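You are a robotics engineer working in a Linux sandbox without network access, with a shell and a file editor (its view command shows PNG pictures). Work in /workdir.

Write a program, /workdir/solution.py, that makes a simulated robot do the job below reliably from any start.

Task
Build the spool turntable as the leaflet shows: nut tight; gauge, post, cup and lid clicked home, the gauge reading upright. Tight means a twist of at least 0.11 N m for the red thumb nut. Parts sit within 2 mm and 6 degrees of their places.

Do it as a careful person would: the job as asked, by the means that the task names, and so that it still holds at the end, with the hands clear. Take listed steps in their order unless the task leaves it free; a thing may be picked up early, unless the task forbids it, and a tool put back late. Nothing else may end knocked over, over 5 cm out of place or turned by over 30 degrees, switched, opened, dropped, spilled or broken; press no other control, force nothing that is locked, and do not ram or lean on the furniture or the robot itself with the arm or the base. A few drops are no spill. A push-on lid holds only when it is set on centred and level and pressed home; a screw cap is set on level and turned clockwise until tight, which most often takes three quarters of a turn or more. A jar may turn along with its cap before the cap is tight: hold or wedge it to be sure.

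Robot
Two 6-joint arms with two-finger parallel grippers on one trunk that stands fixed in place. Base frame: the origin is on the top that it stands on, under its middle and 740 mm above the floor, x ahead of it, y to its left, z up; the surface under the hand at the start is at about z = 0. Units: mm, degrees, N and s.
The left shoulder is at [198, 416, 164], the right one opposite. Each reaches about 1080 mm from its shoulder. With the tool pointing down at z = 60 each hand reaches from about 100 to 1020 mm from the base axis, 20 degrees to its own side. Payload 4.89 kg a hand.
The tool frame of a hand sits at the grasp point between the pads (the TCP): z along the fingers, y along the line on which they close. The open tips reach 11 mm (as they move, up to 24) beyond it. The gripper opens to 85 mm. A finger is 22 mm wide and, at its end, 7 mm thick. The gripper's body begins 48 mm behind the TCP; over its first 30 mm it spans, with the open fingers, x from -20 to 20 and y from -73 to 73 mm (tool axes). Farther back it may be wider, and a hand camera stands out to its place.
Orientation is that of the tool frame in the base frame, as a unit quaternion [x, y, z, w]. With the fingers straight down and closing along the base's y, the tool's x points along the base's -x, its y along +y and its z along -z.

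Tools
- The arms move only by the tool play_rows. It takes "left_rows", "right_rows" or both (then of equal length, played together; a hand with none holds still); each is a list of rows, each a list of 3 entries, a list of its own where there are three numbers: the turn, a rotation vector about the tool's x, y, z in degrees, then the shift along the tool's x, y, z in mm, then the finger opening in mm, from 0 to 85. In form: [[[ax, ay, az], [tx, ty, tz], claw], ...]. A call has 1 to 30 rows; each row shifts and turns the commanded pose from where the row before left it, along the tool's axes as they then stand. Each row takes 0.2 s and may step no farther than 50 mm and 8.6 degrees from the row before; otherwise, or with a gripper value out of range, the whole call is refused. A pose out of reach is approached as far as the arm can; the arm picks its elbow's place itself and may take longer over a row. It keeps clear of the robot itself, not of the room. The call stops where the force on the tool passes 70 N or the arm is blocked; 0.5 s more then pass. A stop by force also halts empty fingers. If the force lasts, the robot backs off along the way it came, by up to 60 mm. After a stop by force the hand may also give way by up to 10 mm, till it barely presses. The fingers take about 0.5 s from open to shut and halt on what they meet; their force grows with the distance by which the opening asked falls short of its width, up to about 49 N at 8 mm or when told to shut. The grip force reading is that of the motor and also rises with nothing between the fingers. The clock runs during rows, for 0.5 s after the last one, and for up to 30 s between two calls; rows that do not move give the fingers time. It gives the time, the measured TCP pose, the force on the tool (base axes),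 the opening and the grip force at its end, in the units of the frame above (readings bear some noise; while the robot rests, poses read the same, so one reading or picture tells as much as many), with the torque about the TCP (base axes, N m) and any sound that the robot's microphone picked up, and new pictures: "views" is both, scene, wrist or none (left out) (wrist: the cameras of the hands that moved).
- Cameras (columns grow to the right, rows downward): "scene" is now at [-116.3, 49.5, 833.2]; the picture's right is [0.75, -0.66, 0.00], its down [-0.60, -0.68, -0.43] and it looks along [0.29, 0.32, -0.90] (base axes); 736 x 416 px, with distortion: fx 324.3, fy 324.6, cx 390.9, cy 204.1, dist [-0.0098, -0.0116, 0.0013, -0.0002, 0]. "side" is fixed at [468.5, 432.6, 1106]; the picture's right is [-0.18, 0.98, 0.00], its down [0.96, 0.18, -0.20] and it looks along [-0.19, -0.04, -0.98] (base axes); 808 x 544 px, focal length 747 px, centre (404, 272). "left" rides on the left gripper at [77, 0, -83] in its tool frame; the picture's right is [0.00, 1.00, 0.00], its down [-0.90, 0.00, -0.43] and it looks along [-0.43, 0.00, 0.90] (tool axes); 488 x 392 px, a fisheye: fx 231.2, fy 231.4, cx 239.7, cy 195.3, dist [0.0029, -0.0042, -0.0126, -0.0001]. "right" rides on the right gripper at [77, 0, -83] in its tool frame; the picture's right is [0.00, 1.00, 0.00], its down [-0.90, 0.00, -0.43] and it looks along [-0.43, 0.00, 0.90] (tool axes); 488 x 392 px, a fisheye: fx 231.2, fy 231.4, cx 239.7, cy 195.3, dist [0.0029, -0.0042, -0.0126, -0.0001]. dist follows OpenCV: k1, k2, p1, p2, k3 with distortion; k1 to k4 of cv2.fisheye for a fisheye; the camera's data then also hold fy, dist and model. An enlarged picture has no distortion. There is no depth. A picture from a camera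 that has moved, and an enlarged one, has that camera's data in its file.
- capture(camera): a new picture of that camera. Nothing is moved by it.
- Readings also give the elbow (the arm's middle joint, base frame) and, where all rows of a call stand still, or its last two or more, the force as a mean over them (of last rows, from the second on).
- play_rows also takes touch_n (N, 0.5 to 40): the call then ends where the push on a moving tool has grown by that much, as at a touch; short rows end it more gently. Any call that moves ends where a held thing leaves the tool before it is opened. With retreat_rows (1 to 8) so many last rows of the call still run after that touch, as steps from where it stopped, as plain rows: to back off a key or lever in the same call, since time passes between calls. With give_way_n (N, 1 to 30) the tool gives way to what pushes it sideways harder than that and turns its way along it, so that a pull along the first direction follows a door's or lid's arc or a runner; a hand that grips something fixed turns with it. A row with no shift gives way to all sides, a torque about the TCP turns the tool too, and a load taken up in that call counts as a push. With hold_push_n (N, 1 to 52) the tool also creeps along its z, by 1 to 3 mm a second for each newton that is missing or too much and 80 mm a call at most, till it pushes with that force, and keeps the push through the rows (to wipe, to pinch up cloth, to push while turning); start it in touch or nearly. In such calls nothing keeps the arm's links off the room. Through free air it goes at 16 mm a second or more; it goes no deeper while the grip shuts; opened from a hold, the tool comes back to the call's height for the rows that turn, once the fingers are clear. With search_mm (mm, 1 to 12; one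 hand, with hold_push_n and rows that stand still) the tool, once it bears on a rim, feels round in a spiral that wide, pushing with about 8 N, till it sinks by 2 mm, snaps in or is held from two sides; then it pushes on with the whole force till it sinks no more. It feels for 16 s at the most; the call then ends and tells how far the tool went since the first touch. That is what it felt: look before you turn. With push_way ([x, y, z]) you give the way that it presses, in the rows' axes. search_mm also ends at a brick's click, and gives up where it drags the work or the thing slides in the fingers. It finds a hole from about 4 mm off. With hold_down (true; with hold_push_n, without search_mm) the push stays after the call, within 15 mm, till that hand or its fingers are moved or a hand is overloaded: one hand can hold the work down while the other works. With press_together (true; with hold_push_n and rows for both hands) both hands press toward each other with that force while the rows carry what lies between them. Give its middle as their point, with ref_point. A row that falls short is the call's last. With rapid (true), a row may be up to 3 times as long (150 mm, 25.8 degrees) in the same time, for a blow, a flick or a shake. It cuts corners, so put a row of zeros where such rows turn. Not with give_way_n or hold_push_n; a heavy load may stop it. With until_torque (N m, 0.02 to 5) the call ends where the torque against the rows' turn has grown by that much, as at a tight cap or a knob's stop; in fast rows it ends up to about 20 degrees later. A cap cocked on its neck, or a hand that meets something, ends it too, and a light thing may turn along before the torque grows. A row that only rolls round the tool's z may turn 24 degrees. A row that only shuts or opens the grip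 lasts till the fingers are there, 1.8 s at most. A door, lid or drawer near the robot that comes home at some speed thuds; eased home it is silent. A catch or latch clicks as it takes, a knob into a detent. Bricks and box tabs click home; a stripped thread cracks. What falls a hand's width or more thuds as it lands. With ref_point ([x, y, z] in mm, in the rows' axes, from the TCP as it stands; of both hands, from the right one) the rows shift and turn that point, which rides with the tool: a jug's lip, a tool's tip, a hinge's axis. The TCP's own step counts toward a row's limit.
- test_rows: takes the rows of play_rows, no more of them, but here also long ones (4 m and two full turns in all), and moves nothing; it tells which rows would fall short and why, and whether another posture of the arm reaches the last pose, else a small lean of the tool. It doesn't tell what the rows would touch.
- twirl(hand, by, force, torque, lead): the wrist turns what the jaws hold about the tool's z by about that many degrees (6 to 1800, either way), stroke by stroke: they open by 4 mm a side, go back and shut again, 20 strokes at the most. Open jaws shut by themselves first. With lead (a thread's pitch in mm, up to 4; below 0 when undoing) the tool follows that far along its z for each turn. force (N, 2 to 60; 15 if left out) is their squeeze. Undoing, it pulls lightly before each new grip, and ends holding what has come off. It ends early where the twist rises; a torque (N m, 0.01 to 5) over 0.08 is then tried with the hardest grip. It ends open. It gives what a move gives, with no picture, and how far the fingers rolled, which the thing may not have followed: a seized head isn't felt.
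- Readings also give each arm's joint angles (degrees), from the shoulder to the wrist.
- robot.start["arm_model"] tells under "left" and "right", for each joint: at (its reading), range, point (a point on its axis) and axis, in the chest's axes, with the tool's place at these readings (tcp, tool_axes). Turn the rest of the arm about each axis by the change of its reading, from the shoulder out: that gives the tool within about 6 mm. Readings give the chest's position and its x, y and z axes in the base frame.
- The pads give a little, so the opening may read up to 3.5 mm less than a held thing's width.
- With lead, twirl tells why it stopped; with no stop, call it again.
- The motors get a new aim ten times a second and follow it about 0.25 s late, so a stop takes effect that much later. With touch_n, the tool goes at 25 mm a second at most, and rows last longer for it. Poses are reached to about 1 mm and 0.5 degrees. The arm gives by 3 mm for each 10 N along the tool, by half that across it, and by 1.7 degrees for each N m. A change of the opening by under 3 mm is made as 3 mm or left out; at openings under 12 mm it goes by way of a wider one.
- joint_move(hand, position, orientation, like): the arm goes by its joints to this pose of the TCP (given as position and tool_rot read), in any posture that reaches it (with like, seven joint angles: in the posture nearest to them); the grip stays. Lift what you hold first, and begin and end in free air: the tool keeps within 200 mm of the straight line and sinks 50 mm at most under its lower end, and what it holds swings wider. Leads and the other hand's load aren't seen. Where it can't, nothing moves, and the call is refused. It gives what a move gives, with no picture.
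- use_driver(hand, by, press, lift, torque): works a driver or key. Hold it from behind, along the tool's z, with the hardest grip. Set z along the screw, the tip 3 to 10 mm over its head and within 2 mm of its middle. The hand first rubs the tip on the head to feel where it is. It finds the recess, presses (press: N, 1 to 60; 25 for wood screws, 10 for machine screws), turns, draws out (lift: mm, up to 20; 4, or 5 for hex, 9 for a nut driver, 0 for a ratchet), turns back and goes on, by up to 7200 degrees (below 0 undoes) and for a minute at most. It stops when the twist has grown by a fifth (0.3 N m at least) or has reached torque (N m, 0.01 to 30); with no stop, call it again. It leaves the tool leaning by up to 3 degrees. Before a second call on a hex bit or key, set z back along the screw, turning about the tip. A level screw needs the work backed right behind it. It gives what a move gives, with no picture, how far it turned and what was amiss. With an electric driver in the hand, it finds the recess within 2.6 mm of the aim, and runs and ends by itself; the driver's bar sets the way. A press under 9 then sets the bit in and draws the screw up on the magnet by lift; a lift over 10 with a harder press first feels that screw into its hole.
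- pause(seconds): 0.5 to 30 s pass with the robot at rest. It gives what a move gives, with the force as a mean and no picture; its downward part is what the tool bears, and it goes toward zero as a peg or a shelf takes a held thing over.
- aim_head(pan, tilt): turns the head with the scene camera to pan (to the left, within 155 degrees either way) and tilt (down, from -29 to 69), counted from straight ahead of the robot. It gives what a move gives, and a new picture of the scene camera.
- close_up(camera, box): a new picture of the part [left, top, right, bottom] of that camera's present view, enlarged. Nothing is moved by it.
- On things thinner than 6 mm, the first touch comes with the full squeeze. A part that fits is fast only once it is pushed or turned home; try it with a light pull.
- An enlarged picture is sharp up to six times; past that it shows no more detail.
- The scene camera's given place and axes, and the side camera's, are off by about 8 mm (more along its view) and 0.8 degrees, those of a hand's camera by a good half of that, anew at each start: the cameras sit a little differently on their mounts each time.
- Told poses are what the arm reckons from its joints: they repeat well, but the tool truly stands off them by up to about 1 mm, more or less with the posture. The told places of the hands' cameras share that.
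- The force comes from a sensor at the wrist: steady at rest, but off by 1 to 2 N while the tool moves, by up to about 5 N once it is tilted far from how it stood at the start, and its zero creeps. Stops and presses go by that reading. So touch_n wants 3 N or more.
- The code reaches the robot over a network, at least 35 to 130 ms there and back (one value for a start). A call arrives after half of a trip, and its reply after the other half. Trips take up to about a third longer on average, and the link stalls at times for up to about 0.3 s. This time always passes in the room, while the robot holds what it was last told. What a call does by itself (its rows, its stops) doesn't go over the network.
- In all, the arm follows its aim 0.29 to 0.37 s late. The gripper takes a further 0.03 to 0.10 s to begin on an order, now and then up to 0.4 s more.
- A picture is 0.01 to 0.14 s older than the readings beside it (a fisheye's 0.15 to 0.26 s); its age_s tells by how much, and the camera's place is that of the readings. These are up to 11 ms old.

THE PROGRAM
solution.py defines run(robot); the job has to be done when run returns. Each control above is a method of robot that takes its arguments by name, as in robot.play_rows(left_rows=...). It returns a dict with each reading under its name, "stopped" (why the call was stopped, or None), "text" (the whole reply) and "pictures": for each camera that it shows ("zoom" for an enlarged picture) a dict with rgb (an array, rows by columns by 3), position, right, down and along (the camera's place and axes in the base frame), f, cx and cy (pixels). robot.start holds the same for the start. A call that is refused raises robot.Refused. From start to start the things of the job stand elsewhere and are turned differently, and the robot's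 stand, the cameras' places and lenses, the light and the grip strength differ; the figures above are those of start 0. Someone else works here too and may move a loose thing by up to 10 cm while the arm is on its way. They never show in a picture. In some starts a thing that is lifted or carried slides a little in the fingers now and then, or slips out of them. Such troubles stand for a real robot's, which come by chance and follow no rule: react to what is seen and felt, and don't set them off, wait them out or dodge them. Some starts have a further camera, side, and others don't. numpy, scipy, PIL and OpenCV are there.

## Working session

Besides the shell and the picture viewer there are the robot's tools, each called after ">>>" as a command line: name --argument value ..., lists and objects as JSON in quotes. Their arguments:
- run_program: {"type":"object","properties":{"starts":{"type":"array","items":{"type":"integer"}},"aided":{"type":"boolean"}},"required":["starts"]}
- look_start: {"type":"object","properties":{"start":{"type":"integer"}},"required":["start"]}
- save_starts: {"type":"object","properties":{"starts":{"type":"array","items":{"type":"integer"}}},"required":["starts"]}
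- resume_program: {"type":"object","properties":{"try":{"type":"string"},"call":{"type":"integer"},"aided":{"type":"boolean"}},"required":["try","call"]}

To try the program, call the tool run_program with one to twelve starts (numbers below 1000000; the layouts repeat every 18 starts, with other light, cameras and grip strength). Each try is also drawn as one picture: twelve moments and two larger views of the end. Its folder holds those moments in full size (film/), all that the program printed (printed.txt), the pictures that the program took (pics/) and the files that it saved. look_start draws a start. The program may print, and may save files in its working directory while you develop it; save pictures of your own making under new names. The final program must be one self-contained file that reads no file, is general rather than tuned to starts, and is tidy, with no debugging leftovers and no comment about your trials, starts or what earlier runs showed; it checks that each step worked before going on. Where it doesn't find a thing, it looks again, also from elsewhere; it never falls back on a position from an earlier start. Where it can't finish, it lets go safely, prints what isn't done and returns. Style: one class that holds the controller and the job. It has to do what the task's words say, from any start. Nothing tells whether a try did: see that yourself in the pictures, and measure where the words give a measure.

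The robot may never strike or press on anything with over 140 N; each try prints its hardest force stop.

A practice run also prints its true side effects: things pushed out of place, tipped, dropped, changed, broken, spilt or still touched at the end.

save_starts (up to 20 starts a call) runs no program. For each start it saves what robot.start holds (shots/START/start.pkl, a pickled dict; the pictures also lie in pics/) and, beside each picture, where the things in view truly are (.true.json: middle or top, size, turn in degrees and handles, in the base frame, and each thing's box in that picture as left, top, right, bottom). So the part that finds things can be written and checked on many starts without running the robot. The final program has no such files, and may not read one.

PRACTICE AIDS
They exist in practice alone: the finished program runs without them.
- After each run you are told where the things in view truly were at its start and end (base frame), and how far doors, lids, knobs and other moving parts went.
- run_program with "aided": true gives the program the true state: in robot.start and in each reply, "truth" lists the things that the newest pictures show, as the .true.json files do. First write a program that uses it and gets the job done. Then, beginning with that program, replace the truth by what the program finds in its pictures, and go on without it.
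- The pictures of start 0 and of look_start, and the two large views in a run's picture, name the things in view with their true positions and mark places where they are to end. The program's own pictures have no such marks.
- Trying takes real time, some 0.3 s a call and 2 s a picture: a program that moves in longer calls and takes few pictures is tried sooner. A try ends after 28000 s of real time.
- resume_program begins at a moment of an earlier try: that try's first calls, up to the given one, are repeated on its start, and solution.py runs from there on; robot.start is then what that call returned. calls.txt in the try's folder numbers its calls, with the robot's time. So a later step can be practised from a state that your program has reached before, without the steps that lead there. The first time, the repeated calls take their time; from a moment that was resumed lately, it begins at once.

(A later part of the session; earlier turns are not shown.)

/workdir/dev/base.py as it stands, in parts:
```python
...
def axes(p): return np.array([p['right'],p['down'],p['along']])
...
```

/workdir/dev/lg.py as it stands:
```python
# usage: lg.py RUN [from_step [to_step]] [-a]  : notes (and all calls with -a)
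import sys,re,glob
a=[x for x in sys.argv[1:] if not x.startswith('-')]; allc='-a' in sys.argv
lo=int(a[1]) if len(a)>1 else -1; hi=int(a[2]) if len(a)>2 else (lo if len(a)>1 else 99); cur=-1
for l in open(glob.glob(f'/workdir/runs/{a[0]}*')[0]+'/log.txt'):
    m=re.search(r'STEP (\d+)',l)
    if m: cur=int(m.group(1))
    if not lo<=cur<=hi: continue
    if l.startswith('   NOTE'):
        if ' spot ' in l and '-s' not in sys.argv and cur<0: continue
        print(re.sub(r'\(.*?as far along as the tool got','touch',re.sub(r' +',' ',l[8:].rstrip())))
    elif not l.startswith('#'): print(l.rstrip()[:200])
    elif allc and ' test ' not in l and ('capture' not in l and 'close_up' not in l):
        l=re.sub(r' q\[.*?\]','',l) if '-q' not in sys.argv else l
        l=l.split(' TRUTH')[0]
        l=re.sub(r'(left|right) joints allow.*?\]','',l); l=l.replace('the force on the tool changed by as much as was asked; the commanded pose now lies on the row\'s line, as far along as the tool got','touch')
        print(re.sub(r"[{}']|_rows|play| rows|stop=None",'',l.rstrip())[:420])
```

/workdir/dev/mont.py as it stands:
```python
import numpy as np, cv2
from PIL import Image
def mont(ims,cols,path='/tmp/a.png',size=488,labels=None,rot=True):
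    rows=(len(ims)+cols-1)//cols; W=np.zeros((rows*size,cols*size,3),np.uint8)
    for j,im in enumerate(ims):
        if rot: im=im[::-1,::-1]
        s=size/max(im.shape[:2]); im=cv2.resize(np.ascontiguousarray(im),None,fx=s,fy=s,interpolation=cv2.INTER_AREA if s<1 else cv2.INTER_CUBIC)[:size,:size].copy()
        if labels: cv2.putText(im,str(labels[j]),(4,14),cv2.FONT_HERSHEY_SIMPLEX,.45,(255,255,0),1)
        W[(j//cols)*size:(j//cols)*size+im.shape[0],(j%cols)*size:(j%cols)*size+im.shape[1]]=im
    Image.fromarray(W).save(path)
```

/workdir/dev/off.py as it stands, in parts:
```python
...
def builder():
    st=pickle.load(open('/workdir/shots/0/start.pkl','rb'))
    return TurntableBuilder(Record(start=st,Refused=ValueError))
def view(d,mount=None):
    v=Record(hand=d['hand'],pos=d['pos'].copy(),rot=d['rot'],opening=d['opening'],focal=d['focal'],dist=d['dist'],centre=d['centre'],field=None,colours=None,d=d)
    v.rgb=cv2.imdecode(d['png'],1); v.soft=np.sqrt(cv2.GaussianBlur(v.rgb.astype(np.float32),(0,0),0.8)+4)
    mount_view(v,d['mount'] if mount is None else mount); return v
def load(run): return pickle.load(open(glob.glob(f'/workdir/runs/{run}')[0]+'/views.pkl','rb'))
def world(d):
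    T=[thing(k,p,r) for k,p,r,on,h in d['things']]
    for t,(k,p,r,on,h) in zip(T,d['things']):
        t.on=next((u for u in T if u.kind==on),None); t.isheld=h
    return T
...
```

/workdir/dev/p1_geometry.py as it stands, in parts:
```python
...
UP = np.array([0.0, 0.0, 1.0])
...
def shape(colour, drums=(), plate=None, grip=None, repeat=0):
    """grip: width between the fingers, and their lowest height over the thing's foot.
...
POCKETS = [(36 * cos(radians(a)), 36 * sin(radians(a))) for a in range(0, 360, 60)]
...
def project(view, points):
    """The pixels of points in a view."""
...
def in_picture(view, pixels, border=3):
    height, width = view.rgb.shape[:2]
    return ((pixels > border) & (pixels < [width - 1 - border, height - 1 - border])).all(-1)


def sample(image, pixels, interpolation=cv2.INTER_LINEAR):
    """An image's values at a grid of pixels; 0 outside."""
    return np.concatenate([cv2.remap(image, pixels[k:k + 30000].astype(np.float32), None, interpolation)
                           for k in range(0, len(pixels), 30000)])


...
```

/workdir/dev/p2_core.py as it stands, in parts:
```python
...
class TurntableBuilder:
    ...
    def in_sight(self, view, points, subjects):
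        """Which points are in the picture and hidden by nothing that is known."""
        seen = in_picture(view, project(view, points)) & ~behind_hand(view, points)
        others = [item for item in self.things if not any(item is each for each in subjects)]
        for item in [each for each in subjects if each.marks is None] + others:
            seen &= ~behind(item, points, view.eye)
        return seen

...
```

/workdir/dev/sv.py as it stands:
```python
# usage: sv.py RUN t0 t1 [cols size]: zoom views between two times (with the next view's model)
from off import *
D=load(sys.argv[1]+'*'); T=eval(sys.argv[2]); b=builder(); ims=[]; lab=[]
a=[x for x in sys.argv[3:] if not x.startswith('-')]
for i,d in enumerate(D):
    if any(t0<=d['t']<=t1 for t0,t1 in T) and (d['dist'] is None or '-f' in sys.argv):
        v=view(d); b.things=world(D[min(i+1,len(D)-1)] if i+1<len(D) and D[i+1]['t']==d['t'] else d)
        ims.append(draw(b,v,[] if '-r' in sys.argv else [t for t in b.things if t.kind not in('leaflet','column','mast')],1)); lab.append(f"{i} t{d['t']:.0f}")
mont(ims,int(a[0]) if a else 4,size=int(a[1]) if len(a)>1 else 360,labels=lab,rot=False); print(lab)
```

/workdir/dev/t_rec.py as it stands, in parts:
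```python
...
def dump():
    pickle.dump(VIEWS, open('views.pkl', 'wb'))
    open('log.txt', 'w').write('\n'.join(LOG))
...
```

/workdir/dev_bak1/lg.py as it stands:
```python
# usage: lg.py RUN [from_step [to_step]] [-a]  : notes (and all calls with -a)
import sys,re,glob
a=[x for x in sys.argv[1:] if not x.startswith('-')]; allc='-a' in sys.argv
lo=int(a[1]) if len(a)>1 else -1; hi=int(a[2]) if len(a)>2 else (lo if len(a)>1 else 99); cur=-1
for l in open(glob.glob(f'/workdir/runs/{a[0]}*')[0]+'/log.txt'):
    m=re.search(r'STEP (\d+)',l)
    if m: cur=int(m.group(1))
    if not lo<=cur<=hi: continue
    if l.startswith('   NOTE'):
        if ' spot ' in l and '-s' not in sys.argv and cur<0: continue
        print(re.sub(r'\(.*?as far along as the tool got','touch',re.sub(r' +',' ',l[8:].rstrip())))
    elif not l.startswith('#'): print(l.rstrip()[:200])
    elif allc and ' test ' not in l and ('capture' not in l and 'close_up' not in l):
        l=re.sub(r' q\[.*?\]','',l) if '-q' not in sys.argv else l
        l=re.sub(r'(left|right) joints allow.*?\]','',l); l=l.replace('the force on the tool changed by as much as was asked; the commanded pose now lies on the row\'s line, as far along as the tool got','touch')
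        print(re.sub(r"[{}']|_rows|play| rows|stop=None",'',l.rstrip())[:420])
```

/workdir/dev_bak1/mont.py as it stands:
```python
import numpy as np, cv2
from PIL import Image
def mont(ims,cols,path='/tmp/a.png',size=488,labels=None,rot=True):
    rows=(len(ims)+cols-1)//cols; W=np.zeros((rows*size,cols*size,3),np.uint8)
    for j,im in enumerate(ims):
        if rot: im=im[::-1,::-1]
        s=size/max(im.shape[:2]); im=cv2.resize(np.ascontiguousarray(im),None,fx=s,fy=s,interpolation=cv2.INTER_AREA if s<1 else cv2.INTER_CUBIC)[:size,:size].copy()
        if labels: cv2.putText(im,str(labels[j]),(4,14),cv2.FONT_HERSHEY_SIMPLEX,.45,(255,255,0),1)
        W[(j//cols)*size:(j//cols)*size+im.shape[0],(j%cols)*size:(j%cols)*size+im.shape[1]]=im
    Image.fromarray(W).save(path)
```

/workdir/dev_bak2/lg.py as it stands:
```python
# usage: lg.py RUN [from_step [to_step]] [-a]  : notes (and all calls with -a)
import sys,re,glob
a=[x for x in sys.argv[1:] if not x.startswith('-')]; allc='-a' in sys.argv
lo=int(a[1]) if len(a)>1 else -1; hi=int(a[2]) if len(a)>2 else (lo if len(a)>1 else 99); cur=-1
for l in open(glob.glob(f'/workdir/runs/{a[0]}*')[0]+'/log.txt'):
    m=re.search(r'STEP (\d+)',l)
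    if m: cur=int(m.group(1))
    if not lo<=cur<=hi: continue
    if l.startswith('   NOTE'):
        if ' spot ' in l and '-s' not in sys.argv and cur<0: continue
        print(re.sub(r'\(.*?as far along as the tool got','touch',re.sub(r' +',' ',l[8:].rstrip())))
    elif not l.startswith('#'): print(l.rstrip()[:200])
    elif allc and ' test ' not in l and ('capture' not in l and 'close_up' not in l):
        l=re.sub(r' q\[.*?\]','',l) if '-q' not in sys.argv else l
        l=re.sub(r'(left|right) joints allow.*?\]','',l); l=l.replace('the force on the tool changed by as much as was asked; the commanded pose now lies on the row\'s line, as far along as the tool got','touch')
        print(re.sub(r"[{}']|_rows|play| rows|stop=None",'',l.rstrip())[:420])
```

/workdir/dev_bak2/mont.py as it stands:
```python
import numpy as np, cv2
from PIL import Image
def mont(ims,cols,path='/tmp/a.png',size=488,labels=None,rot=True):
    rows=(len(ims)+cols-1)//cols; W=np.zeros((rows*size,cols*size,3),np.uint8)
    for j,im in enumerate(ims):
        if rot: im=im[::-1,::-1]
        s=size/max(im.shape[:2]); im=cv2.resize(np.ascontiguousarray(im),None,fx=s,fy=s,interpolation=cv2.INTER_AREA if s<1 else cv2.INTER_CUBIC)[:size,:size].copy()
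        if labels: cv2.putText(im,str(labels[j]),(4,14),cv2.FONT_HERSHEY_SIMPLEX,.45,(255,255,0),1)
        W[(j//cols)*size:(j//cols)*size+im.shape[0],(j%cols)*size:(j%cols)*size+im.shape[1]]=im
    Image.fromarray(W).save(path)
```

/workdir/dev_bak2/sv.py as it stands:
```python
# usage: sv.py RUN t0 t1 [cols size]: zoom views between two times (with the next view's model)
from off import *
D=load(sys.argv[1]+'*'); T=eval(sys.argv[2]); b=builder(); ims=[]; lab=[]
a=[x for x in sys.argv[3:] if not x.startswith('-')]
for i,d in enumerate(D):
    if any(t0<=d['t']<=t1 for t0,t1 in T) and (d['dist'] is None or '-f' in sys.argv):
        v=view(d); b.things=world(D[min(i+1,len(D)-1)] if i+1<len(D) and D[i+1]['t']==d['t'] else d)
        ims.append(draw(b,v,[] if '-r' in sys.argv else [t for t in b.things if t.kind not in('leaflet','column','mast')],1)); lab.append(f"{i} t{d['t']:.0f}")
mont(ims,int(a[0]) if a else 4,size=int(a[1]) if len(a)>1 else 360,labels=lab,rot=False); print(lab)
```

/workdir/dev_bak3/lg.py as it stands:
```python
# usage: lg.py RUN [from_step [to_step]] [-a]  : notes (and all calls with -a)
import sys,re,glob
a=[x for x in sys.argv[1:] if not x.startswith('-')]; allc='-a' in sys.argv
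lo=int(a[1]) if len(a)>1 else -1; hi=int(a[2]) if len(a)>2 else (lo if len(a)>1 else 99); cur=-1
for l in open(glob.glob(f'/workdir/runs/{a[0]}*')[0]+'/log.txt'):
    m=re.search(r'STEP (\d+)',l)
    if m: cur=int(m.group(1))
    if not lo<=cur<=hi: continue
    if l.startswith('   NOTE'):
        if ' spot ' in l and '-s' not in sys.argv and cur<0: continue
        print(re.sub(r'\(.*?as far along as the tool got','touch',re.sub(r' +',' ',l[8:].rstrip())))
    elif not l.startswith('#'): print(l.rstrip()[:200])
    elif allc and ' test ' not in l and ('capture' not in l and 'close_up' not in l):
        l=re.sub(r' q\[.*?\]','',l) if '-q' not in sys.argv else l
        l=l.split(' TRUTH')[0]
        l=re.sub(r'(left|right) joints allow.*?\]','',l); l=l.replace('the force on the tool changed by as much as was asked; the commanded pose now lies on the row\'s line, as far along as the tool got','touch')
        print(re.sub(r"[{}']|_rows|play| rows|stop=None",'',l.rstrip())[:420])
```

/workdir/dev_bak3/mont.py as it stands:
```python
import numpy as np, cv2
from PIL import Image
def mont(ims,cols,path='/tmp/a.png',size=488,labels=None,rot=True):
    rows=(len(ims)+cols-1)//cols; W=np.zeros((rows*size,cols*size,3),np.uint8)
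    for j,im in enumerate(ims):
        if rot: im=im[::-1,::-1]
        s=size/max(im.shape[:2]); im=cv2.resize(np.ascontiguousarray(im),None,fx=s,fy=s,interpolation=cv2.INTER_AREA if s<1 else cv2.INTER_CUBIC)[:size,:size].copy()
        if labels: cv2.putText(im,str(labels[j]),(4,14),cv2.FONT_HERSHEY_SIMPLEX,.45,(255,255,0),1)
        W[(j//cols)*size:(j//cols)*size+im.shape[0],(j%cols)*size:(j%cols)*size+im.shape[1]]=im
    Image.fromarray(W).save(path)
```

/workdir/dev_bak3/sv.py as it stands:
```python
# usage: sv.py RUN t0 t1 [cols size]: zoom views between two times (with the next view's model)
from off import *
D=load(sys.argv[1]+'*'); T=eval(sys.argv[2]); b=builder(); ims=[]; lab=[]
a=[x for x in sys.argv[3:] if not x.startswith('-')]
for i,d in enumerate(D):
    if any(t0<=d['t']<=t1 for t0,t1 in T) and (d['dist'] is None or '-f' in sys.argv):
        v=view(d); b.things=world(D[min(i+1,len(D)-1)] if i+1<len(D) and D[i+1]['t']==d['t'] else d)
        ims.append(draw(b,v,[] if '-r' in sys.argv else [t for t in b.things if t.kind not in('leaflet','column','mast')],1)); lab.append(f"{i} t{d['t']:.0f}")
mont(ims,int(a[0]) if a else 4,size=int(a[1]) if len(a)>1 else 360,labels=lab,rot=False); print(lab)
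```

```bash
cd /workdir/dev; python3 lg.py 037_start13 9 10 | cut -c1-200 | grep -v "^ at" | grep -v "stranger\| base \|outlook" | head -50; echo; python3 lg.py 037_start109 8 10 | cut -c1-200 | grep -v "^ at" | grep -v "stranger\| base \|outlook" | head -80
```

```text
#482 910s STEP 9 ball
#482 910s plan ball (60, 0) 4.75
#486 919s sight ball 0.47 True [-0.88 -0.76 0. ] -0.0
#490 926s grip ball 16.0 44.3 [0.4 0.8 1.6] [0.04 0.06 0.67]
#492 932s TROUBLE the ball slipped INJECTED 0.29
#507 959s made out ball 0.0 [298.75 626.01 0. ] [array([0.97]), array([0.98])]
#514 974s made out ball 0.4 [371.72 478.45 15. ] [array([3.69]), array([1.26])]
#514 974s STEP 10 ball
#514 974s plan ball (60, 0) 4.22
#517 982s sight ball 0.45 True [-0.18 0.81 0. ] -0.0
#521 989s grip ball 16.0 44.1 [0.1 1. 1.1] [ 1.14 0.19 -0.03]
#523 994s TROUBLE the ball slipped INJECTED 0.27
#538 1022s made out ball 0.42 [318.74 655.41 0. ] [array([2.51]), array([2.62])]
#538 1022s plan ball (60, 0) 4.76
#544 1031s placed 0.7 True [-0.79 0.37 -0.26] 0.0
#545 1031s placed True 0.61 [3.03]
#546 1031s placed True 0.42 [4.08]
#547 1031s placed True 0.68 [7.54]
#548 1031s placed True 0.67 [2.82]
#549 1031s placed False 0.64 [1.54]
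#549 1031s STEP 9 ball
#549 1031s plan ball None inf
#549 1031s TROUBLE no way to grip the ball
#561 1049s made out ball 0.38 [371.65 478.53 15. ] [array([3.67]), array([1.25])]
#561 1049s STEP 10 ball
#561 1049s plan ball (60, 0) 4.22
#564 1057s sight ball 0.47 True [-0.3 -0.02 0. ] -0.0
#569 1065s grip ball 16.0 43.7 [0.8 0.4 1.6] [-0.34 -0.05 -0.13]
#574 1075s support 0.65 [-0.1 0.34 -0. ] [401.52 458.16 15. ] -96.49
#579 1084s lowered None 1.7 [0.4 0.7 0.8]
#583 1087s placed True 0.39 [3.84]

#601 1177s STEP 8 ball
#601 1177s plan ball (60, 0) 5.56
#605 1186s sight ball 0.53 True [-0.24 0.22 0. ] -0.0
#609 1192s grip ball 15.8 41.7 [ 0.9 -0.6 0.7] [0.42 0.51 0.78]
#611 1198s TROUBLE the ball slipped INJECTED 0.55
#627 1224s made out ball 0.06 [287.51 555.83 0. ] [array([0.95]), array([0.97])]
#633 1237s made out ball 0.11 [269.87 419.54 21. ] [array([0.81]), array([0.84])]
#639 1249s made out ball 0.64 [299.33 589.54 0. ] [array([2.69]), array([2.59])]
#639 1249s plan ball (60, 0) 6.37
#644 1256s placed 0.76 True [ 0.08 0.41 -1.37] 0.0
#645 1256s placed True 0.71 [3.59]
#646 1256s placed True 0.64 [3.37]
#647 1256s placed False 0.78 [1.21]
#665 1285s STEP 8 ball
#665 1285s plan ball (60, 0) 5.61
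#669 1292s sight ball 0.67 True [ 0.05 -0.04 0. ] -0.0
#673 1299s grip ball 15.8 41.9 [ 1.2 -0.2 0.5] [-0.28 -0.07 0.48]
#677 1306s support 0.8 [-0.37 0.05 -0.14] [264. 461.12 15. ] -102.27
#682 1314s lowered None 4.05 [-0.1 0.1 0.4]
#686 1317s placed True 0.72 [3.26]
#686 1317s STEP 9 ball
#686 1317s plan ball (75, 0) 6.07
#689 1323s sight ball 0.56 True [ 0.29 -0.11 0. ] -0.0
#693 1330s grip ball 15.8 42.3 [ 1.1 -0.3 0.8] [-0.86 0.47 -0.22]
#695 1336s TROUBLE the ball slipped INJECTED 0.48
#711 1362s made out ball 0.04 [290.76 586.81 0. ] [array([1.]), array([0.96])]
#717 1373s made out ball 0.32 [274.22 495.68 15. ] [array([2.42]), array([5.67])]
#723 1385s made out ball 0.84 [290.05 437.06 15. ] [array([2.39]), array([2.62])]
#729 1397s made out ball 0.57 [291.91 611.08 5. ] [array([3.01]), array([3.1])]
#729 1397s plan ball (60, 0) 8.39
#734 1404s placed 0.73 True [ 0. 0.51 -1.37] 0.0
#735 1404s placed True 0.69 [2.92]
#736 1404s placed True 0.6 [3.6]
#737 1404s placed False 0.59 [1.16]
#738 1404s placed True 0.66 [6.12]
#750 1420s STEP 9 ball
#750 1420s plan ball (60, 0) 6.13
#753 1426s sight ball 0.56 True [ 0.07 -0. 0. ] -0.0
#757 1433s grip ball 15.8 41.5 [0.6 0. 0.7] [ 0.12 -0.04 -0.62]
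#761 1442s support 0.71 [-0.43 0.04 -0.16] [263.73 461.46 15. ] -102.89
#766 1450s lowered None 4.15 [ 1.4 0. -0.5]
#770 1453s placed True 0.66 [4.02]
#770 1453s STEP 10 ball
#770 1453s plan ball (75, 0) 6.24
#774 1462s sight ball 0.56 True [-0.11 -0.25 0. ] -0.0
#778 1468s grip ball 15.8 41.8 [ 0.6 -0.3 1.1] [0.56 0.29 0.08]
#783 1480s support 0.66 [-0.13 0.02 -0.07] [263.69 461.18 15. ] -102.18
#787 1486s lowered None 5.35 [ 0.6 0.5 -0.3]
#791 1490s placed True 0.73 [4.12]
```

```bash
cd /workdir/dev; python3 lg.py 037_start109 5 7 | cut -c1-200 | grep -v "^ at" | grep -v "stranger\| base \|outlook\|plan\|support" | head -60; python3 sv.py 037_start13 "[(964,975)]" 4 330 -r; cp /tmp/a.png /tmp/b.png; python3 sv.py 037_start109 "[(1256,1286)]" 6 260 -r
```

```text
#524 1038s STEP 5 ball
#527 1044s sight ball 0.5 True [-0.22 5.56 0. ] -0.0
#531 1051s grip ball 15.8 41.9 [ 0.5 -0.1 0.7] [ 0.29 0.31 -0.72]
#540 1070s lowered stopped in row 6 touch 6.99 [ 0.1 0.6 -0.1]
#544 1074s placed True 0.68 [3.18]
#544 1074s STEP 6 ball
#547 1080s sight ball 0.51 True [-0. -0.03 0. ] -0.0
#551 1087s grip ball 15.8 41.6 [ 0.6 -0.1 1.1] [0.32 0.19 0.78]
#553 1096s TROUBLE the ball slipped INJECTED 0.62
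#568 1118s made out ball 0.04 [305.15 502.18 12. ] [array([1.05]), array([1.02])]
#574 1130s made out ball 0.73 [289.89 436.46 15. ] [array([1.21]), array([1.18])]
#580 1140s made out ball 0.4 [297.42 470.47 15. ] [array([3.13]), array([1.37])]
#580 1140s STEP 6 ball
#583 1147s sight ball 0.53 True [ 0.07 -0.12 0. ] -0.0
#587 1153s grip ball 15.8 41.6 [ 1.1 -0.3 1. ] [0.06 0.06 0.88]
#597 1174s lowered None 4.14 [1.2 0. 0.2]
#601 1177s placed True 0.72 [2.54]
#647 1256s STEP 7 ball
#647 1256s TROUBLE no way to grip the ball
#659 1272s made out ball 0.44 [297.3 472.51 15. ] [array([1.62]), array([2.39])]
#665 1285s made out ball 0.21 [294.44 470.87 15. ] [array([2.66]), array([1.56])]
#738 1404s STEP 7 ball
#738 1404s TROUBLE no way to grip the ball
#750 1420s made out ball 0.43 [297.22 472.66 15. ] [array([1.58]), array([2.92])]
['136 t967', '137 t974']
['179 t1267', '180 t1272', '181 t1279', '182 t1285']
```

View /tmp/a.png

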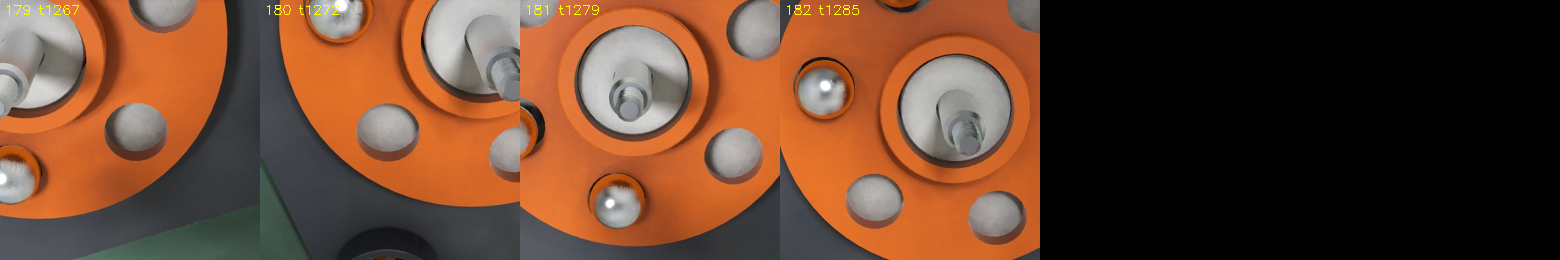

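View /tmp/b.png

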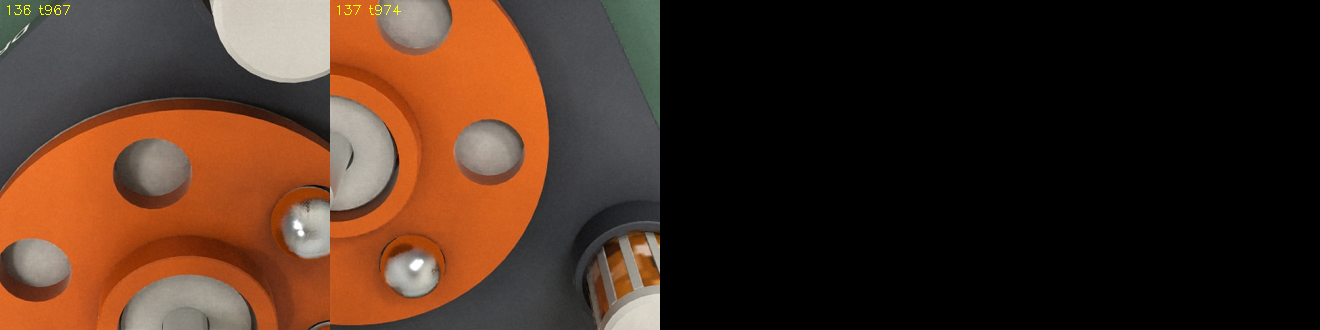

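```bash
cd /workdir/dev; cat shine_t.py | head -30; ls ../runs | tail -32 | tr '\n' ' '; du -sh ../runs; df -h /workdir | tail -1
```

```text
from off import *
def shine(view, middles):
    rays = middles - view.eye
    first = np.cross(rays, view.axes[:, 1]); second = np.cross(rays, first)
    frame = np.stack([each / np.linalg.norm(each, axis=1, keepdims=True) for each in (first, second)], 1)
    white = view.soft.min(2) ** 2
    inner, outer = (sample(white, project(view, middles[:, None] + ring(MIDDLE, radius, 0, 9)[0][:, :2] @ frame)) for radius in (4, 10.5))
    return np.median(inner, 1) / (np.percentile(outer, 80, axis=1) + 1)
if __name__=='__main__':
  b=builder(); R={}
  for run in ['029_start120','029_start121','029_start123','029_start124','029_start127','034_start122','034_start125','034_start110','034_start120']:
    D=load(run)
    for i,d in enumerate(D[:200]):
        if d['hand']!='left': continue
        b.things=world(d); B=[t for t in b.things if t.kind=='ball' and not t.isheld]
        if not B: continue
        v=view(d); P=np.array([t.pos+8*UP for t in B]); 
        ok=b.in_sight(v,P+3*UP,B)&in_picture(v,project(v,P),25)&(np.linalg.norm(P-v.eye,axis=1)<(420 if d['dist'] is not None else 200))
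        for t,p,o in zip(B,P,ok):
            if o and (d['dist'] is None or np.linalg.norm(project(v,p)-v.centre)<190):
                g=np.array(list(product(np.arange(-4,4.1,1),repeat=2)))
                s=shine(v,p+np.c_[g,0*g[:,0]]).max()
                R.setdefault((t.on.kind if t.on else None,'z' if d['dist'] is None else 'w'),[]).append((s,run,i))
  for k,l in R.items():
    s=np.array([x[0] for x in l]); print(k,len(l),np.percentile(s,[0,2,10,50,90])); print('   ',[(round(float(a),2),r[-3:],i) for a,r,i in sorted(l)[:6]])
029_start124 029_start125 029_start126 029_start127 029_start128 030_start121 031_start121 032_start126 033_start128 034_start110 034_start112 034_start120 034_start122 034_start125 035_start0 035_start1 035_start3 035_start4 035_start7 035_start9 036_start0 036_start10 036_start11 036_start13 036_start16 036_start7 037_start109 037_start113 037_start114 037_start13 037_start16 037_start7 5.9G	../runs
/dev/vda        252G  7.6G   74G  10% /
```

```bash
cd /workdir/dev; cat > patch_t.py <<'E'
from off import *
b=builder(); OUT=[]
g=np.arange(-16,16.01,.5); G=np.dstack(np.meshgrid(g,g))
runs=['029_start120','029_start121','029_start123','029_start124','029_start127','029_start125','029_start126','029_start128','034_start122','034_start125','034_start110','034_start120','035_start3','035_start4','035_start9','036_start0','036_start10','036_start11','036_start16','037_start7','037_start16','037_start113','037_start114','037_start13','037_start109']
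for run in runs:
    D=load(run)
    for i,d in enumerate(D):
        if d['dist'] is not None: continue
        T=world(d); cage=next((t for t in T if t.kind=='cage' and t.on is not None),None)
        if cage is None or any(t.kind=='platter' and (t.on is not None or t.isheld) for t in T): continue
        b.things=T; v=view(d); B=[t for t in T if t.kind=='ball']
        sites=[('pocket',cage.pos+cage.rot@(*p,8)) for p in POCKETS]+[('tray',t.pos+8*UP) for t in B if t.on is not None and t.on.kind=='tray']
        for what,p in sites:
            if not(b.in_sight(v,p+np.array([[0,0,3],[7,0,3],[-7,0,3],[0,7,3],[0,-7,3.]]),[t for t in B if not t.isheld]).all()): continue
            ray=p-v.eye; f=np.cross(ray,v.axes[:,1]); F=np.array([f,np.cross(ray,f)]); F/=np.linalg.norm(F,axis=1,keepdims=True)
            px=project(v,p+G@F)
            if not in_picture(v,px[10:-10,10:-10]).all(): continue
            near=[t for t in B if np.linalg.norm(t.pos+8*UP-p)<14]
            if near and (near[0].on is None): continue
            OUT.append((run,i,what,bool(near),sample(v.soft**2,px).astype('f2')))
pickle.dump(OUT,open('/tmp/patches.pkl','wb')); print(len(OUT),sum(o[3] for o in OUT))
E
time python3 patch_t.py; cat > feat_t.py <<'E'
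import pickle,numpy as np,cv2
from mont import mont
O=pickle.load(open('/tmp/patches.pkl','rb')); g=np.arange(-16,16.01,.5); X,Y=np.meshgrid(g,g)
def feats(P,x,y):
    R=np.hypot(X-x,Y-y); lo,hi=P.min(2),P.max(2); inn=R<=4.2; out=abs(R-10.5)<.3
    br=np.percentile(lo[inn],98); o=np.percentile(lo[out],80)
    return [br/(max(np.percentile(lo[inn],3),o)+1), br/(max(np.percentile(hi[inn],3),o)+1), br/np.percentile(hi[inn],50), br/np.percentile(hi[inn],70), br/np.percentile(hi[inn],25),
            lo[R<=5.5].max()/np.percentile(hi[R<=5.5],75),lo[R<=5.5].max()/np.percentile(hi[R<=5.5],50)]
F=[]
for run,i,what,real,P in O:
    P=P.astype('f4'); F.append(np.max([feats(P,x,y) for x in(-3,0,3) for y in(-3,0,3)],0) if not real else feats(P,0,0))
F=np.array(F); real=np.array([o[3] for o in O]); poc=np.array([o[2]=='pocket' for o in O]); np.set_printoptions(precision=2,suppress=True,linewidth=200)
pickle.dump(F,open('/tmp/F.pkl','wb'))
for k in range(F.shape[1]): print(k,'pocket real',np.percentile(F[real&poc,k],[0,1,3,10,50]),'tray',np.percentile(F[real&~poc,k],[0,1,3,10,50]),'empty',np.percentile(F[~real,k],[50,90,97,99,100]))
k=5; a=[i for i in np.argsort(F[:,k]) if real[i]][:24]; e=[i for i in np.argsort(-F[:,k]) if not real[i]][:16]
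mont([np.clip(O[i][4].astype('f4'),0,255).astype('u1') for i in a+e],8,size=130,labels=[f"{O[i][0][-3:]} {O[i][1]} {F[i,k]:.2f}" for i in a+e],rot=False)
E
python3 feat_t.py
```

```text
1165 658
0 pocket real [1.   1.28 1.67 2.07 3.35] tray [0.97 0.98 2.35 2.54 2.9 ] empty [2.19 3.44 4.2  5.58 7.89]
1 pocket real [0.33 1.19 1.42 1.66 2.64] tray [0.97 0.98 2.27 2.54 2.9 ] empty [1.66 2.34 3.55 4.77 6.76]
2 pocket real [0.32 0.97 1.04 1.14 1.66] tray [1.17 1.25 1.62 1.81 2.06] empty [ 1.08  1.58  3.73  6.88 10.42]
3 pocket real [0.32 0.93 1.   1.07 1.52] tray [1.02 1.17 1.44 1.56 1.77] empty [0.98 1.18 2.44 3.02 4.32]
4 pocket real [0.33 1.05 1.11 1.27 1.94] tray [1.28 1.48 1.9  2.27 2.57] empty [ 1.34  2.11  9.97 12.11 14.97]
5 pocket real [0.33 0.94 1.02 1.15 1.6 ] tray [1.05 1.38 1.42 1.52 1.66] empty [0.96 1.14 2.53 3.11 3.66]
6 pocket real [0.33 1.02 1.09 1.33 1.79] tray [1.23 1.59 1.64 1.76 2.  ] empty [1.08 1.52 3.95 5.47 9.43]
real	0m21.380s
user	0m19.336s
sys	0m0.979s
```

View /tmp/a.png

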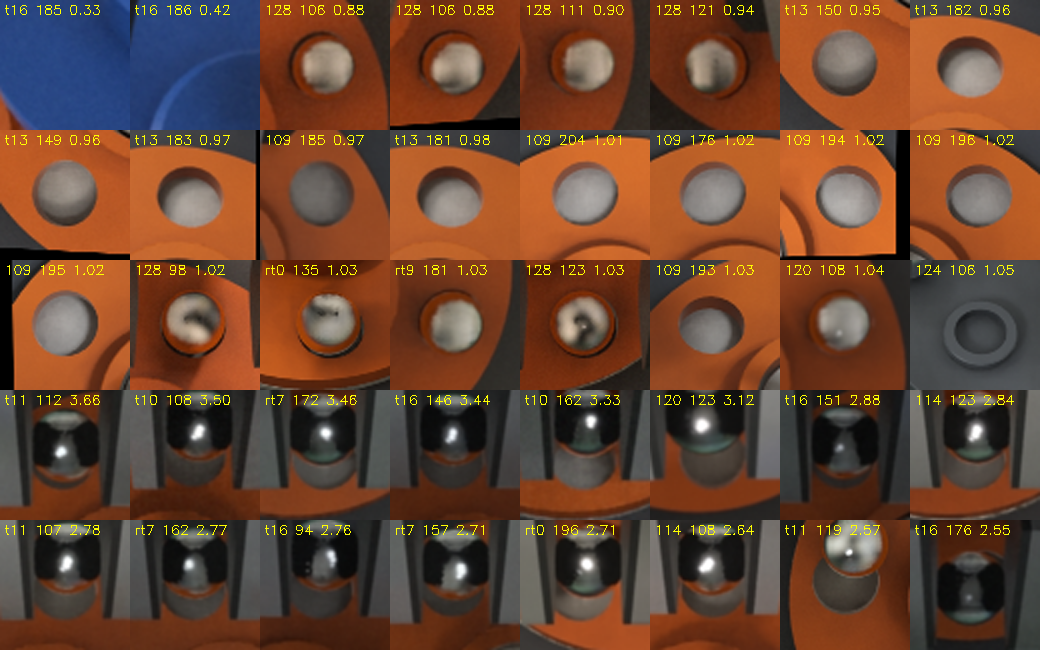

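```bash
cd /workdir/dev; sed -i 's/            if near and (near\[0\].on is None): continue/            if any(t.on is None and np.linalg.norm(t.pos+8*UP-p)<32 for t in B) or any(t.kind=="platter" and t.pos[1]>330 for t in T): continue/' patch_t.py; python3 patch_t.py; cat > feat_t.py <<'E'
import pickle,numpy as np,cv2,sys
from mont import mont
O=pickle.load(open('/tmp/patches.pkl','rb')); g=np.arange(-16,16.01,.5); X,Y=np.meshgrid(g,g)
def feats(P,x,y):
    R=np.hypot(X-x,Y-y); lo,hi=P.min(2),P.max(2); inn=R<=4.2; out=abs(R-10.5)<.3
    br=np.percentile(lo[inn],98); o=np.percentile(lo[out],80); d=np.percentile(lo[inn],3)
    return [br/(max(d,o)+1)]+[br/(max(d,o,np.percentile(lo[abs(R-r)<.3],q))+1) for r in (6.5,7,7.5) for q in (50,65,80)]
F=[]
for run,i,what,real,P in O:
    P=P.astype('f4'); F.append(np.max([feats(P,x,y) for x in(-3,-1.5,0,1.5,3) for y in(-3,-1.5,0,1.5,3)],0) if not real else feats(P,0,0))
F=np.array(F); real=np.array([o[3] for o in O]); poc=np.array([o[2]=='pocket' for o in O]); np.set_printoptions(precision=2,suppress=True,linewidth=200)
bad=np.array([o[0] in('037_start13','037_start109') and o[3] and o[2]=='pocket' or o[0]=='029_start124' and o[2]=='tray' for o in O])
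for k in range(F.shape[1]): print(k,'pocket real',np.percentile(F[real&poc&~bad,k],[0,1,3,10,50]),'tray',np.percentile(F[real&~poc&~bad,k],[0,1,3,10,50]),'empty',np.percentile(F[~real,k],[50,90,97,99,100]))
k=int(sys.argv[1]); a=[i for i in np.argsort(F[:,k]) if real[i] and not bad[i]][:16]; e=[i for i in np.argsort(-F[:,k]) if not real[i]][:16]
mont([np.clip(O[i][4].astype('f4'),0,255).astype('u1') for i in a+e],8,size=130,labels=[f"{O[i][0][-3:]} {O[i][1]} {F[i,k]:.2f}" for i in a+e],rot=False)
E
python3 feat_t.py 5
```

```text
1071 610
0 pocket real [1.   1.54 1.74 2.16 3.34] tray [0.98 1.2  2.39 2.55 2.9 ] empty [2.34 3.5  4.09 5.59 8.11]
1 pocket real [1.   1.54 1.74 2.16 3.3 ] tray [0.98 1.2  2.33 2.47 2.7 ] empty [2.13 3.07 3.68 5.47 8.04]
2 pocket real [1.   1.41 1.55 1.8  2.47] tray [0.98 1.2  1.72 1.81 2.16] empty [1.39 1.97 3.05 3.82 4.85]
3 pocket real [0.93 1.07 1.2  1.46 1.95] tray [0.89 1.08 1.55 1.68 1.89] empty [1.22 1.37 1.58 2.41 3.97]
4 pocket real [1.   1.54 1.74 2.16 3.31] tray [0.98 1.2  2.39 2.55 2.9 ] empty [2.2  3.2  3.88 5.55 8.04]
5 pocket real [1.   1.54 1.74 1.97 3.05] tray [0.98 1.2  1.85 2.09 2.54] empty [1.52 2.42 3.42 4.17 6.91]
6 pocket real [0.93 1.08 1.35 1.64 2.26] tray [0.91 1.   1.59 1.78 2.07] empty [1.26 1.45 1.69 2.52 4.14]
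7 pocket real [1.   1.54 1.74 2.16 3.34] tray [0.98 1.2  2.39 2.55 2.9 ] empty [2.28 3.32 3.89 5.55 8.04]
8 pocket real [1.   1.54 1.74 2.12 3.25] tray [0.98 1.2  2.32 2.54 2.89] empty [1.75 2.93 3.6  4.83 7.95]
9 pocket real [0.96 1.26 1.6  1.77 2.68] tray [0.94 1.03 1.75 1.94 2.55] empty [1.3  1.57 1.94 3.   4.27]
```

View /tmp/a.png

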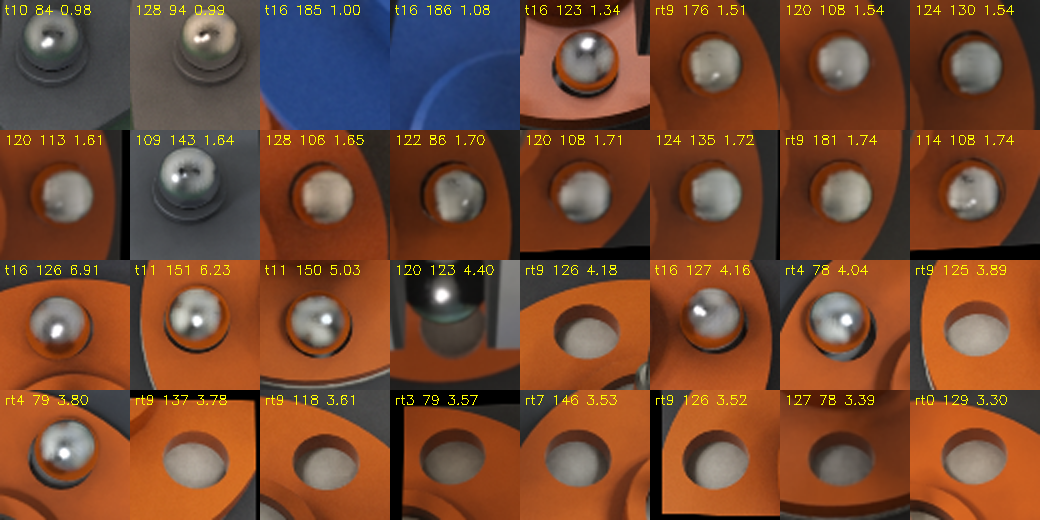

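```bash
cd /workdir/dev; python3 - <<'E'
import pickle,numpy as np
O=pickle.load(open('/tmp/patches.pkl','rb')); g=np.arange(-16,16.01,.5); X,Y=np.meshgrid(g,g); R=np.hypot(X,Y)
def feats(P):
    lo,hi=P.min(2),P.max(2); inn=R<=4.2; out=abs(R-10.5)<.3
    br=np.percentile(lo[inn],98); o=np.percentile(lo[out],80); d=np.percentile(lo[inn],3)
    return [br/(max(d,o)+1)]+[br/(max(d,o,np.percentile(lo[abs(R-r)<.3],q))+1) for r in (7,7.5) for q in (80,90)]
F=np.array([feats(o[4].astype('f4')) for o in O]); real=np.array([o[3] for o in O]); poc=np.array([o[2]=='pocket' for o in O]); np.set_printoptions(precision=2,suppress=True,linewidth=200)
bad=np.array([o[0] in('037_start13','037_start109') and o[3] and o[2]=='pocket' or o[0]=='029_start124' and o[2]=='tray' for o in O])
for k in range(F.shape[1]): print(k,'pocket real',np.percentile(F[real&poc&~bad,k],[1,3,10,50]),'tray',np.percentile(F[real&~poc&~bad,k],[1,3,10,50]),'empty',np.percentile(F[~real,k],[50,75,90,95,97]))
E
```

```text
0 pocket real [1.54 1.74 2.16 3.34] tray [1.2  2.39 2.55 2.9 ] empty [1.3  1.68 2.72 3.37 3.71]
1 pocket real [1.08 1.35 1.64 2.26] tray [1.   1.59 1.78 2.07] empty [1.18 1.22 1.28 1.32 1.36]
2 pocket real [0.98 1.1  1.46 1.94] tray [0.78 1.49 1.69 1.93] empty [1.15 1.19 1.23 1.25 1.29]
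3 pocket real [1.26 1.6  1.77 2.68] tray [1.03 1.75 1.94 2.55] empty [1.2  1.27 1.36 1.43 1.53]
4 pocket real [1.08 1.26 1.61 2.34] tray [0.8  1.6  1.83 2.28] empty [1.17 1.22 1.27 1.32 1.38]
```

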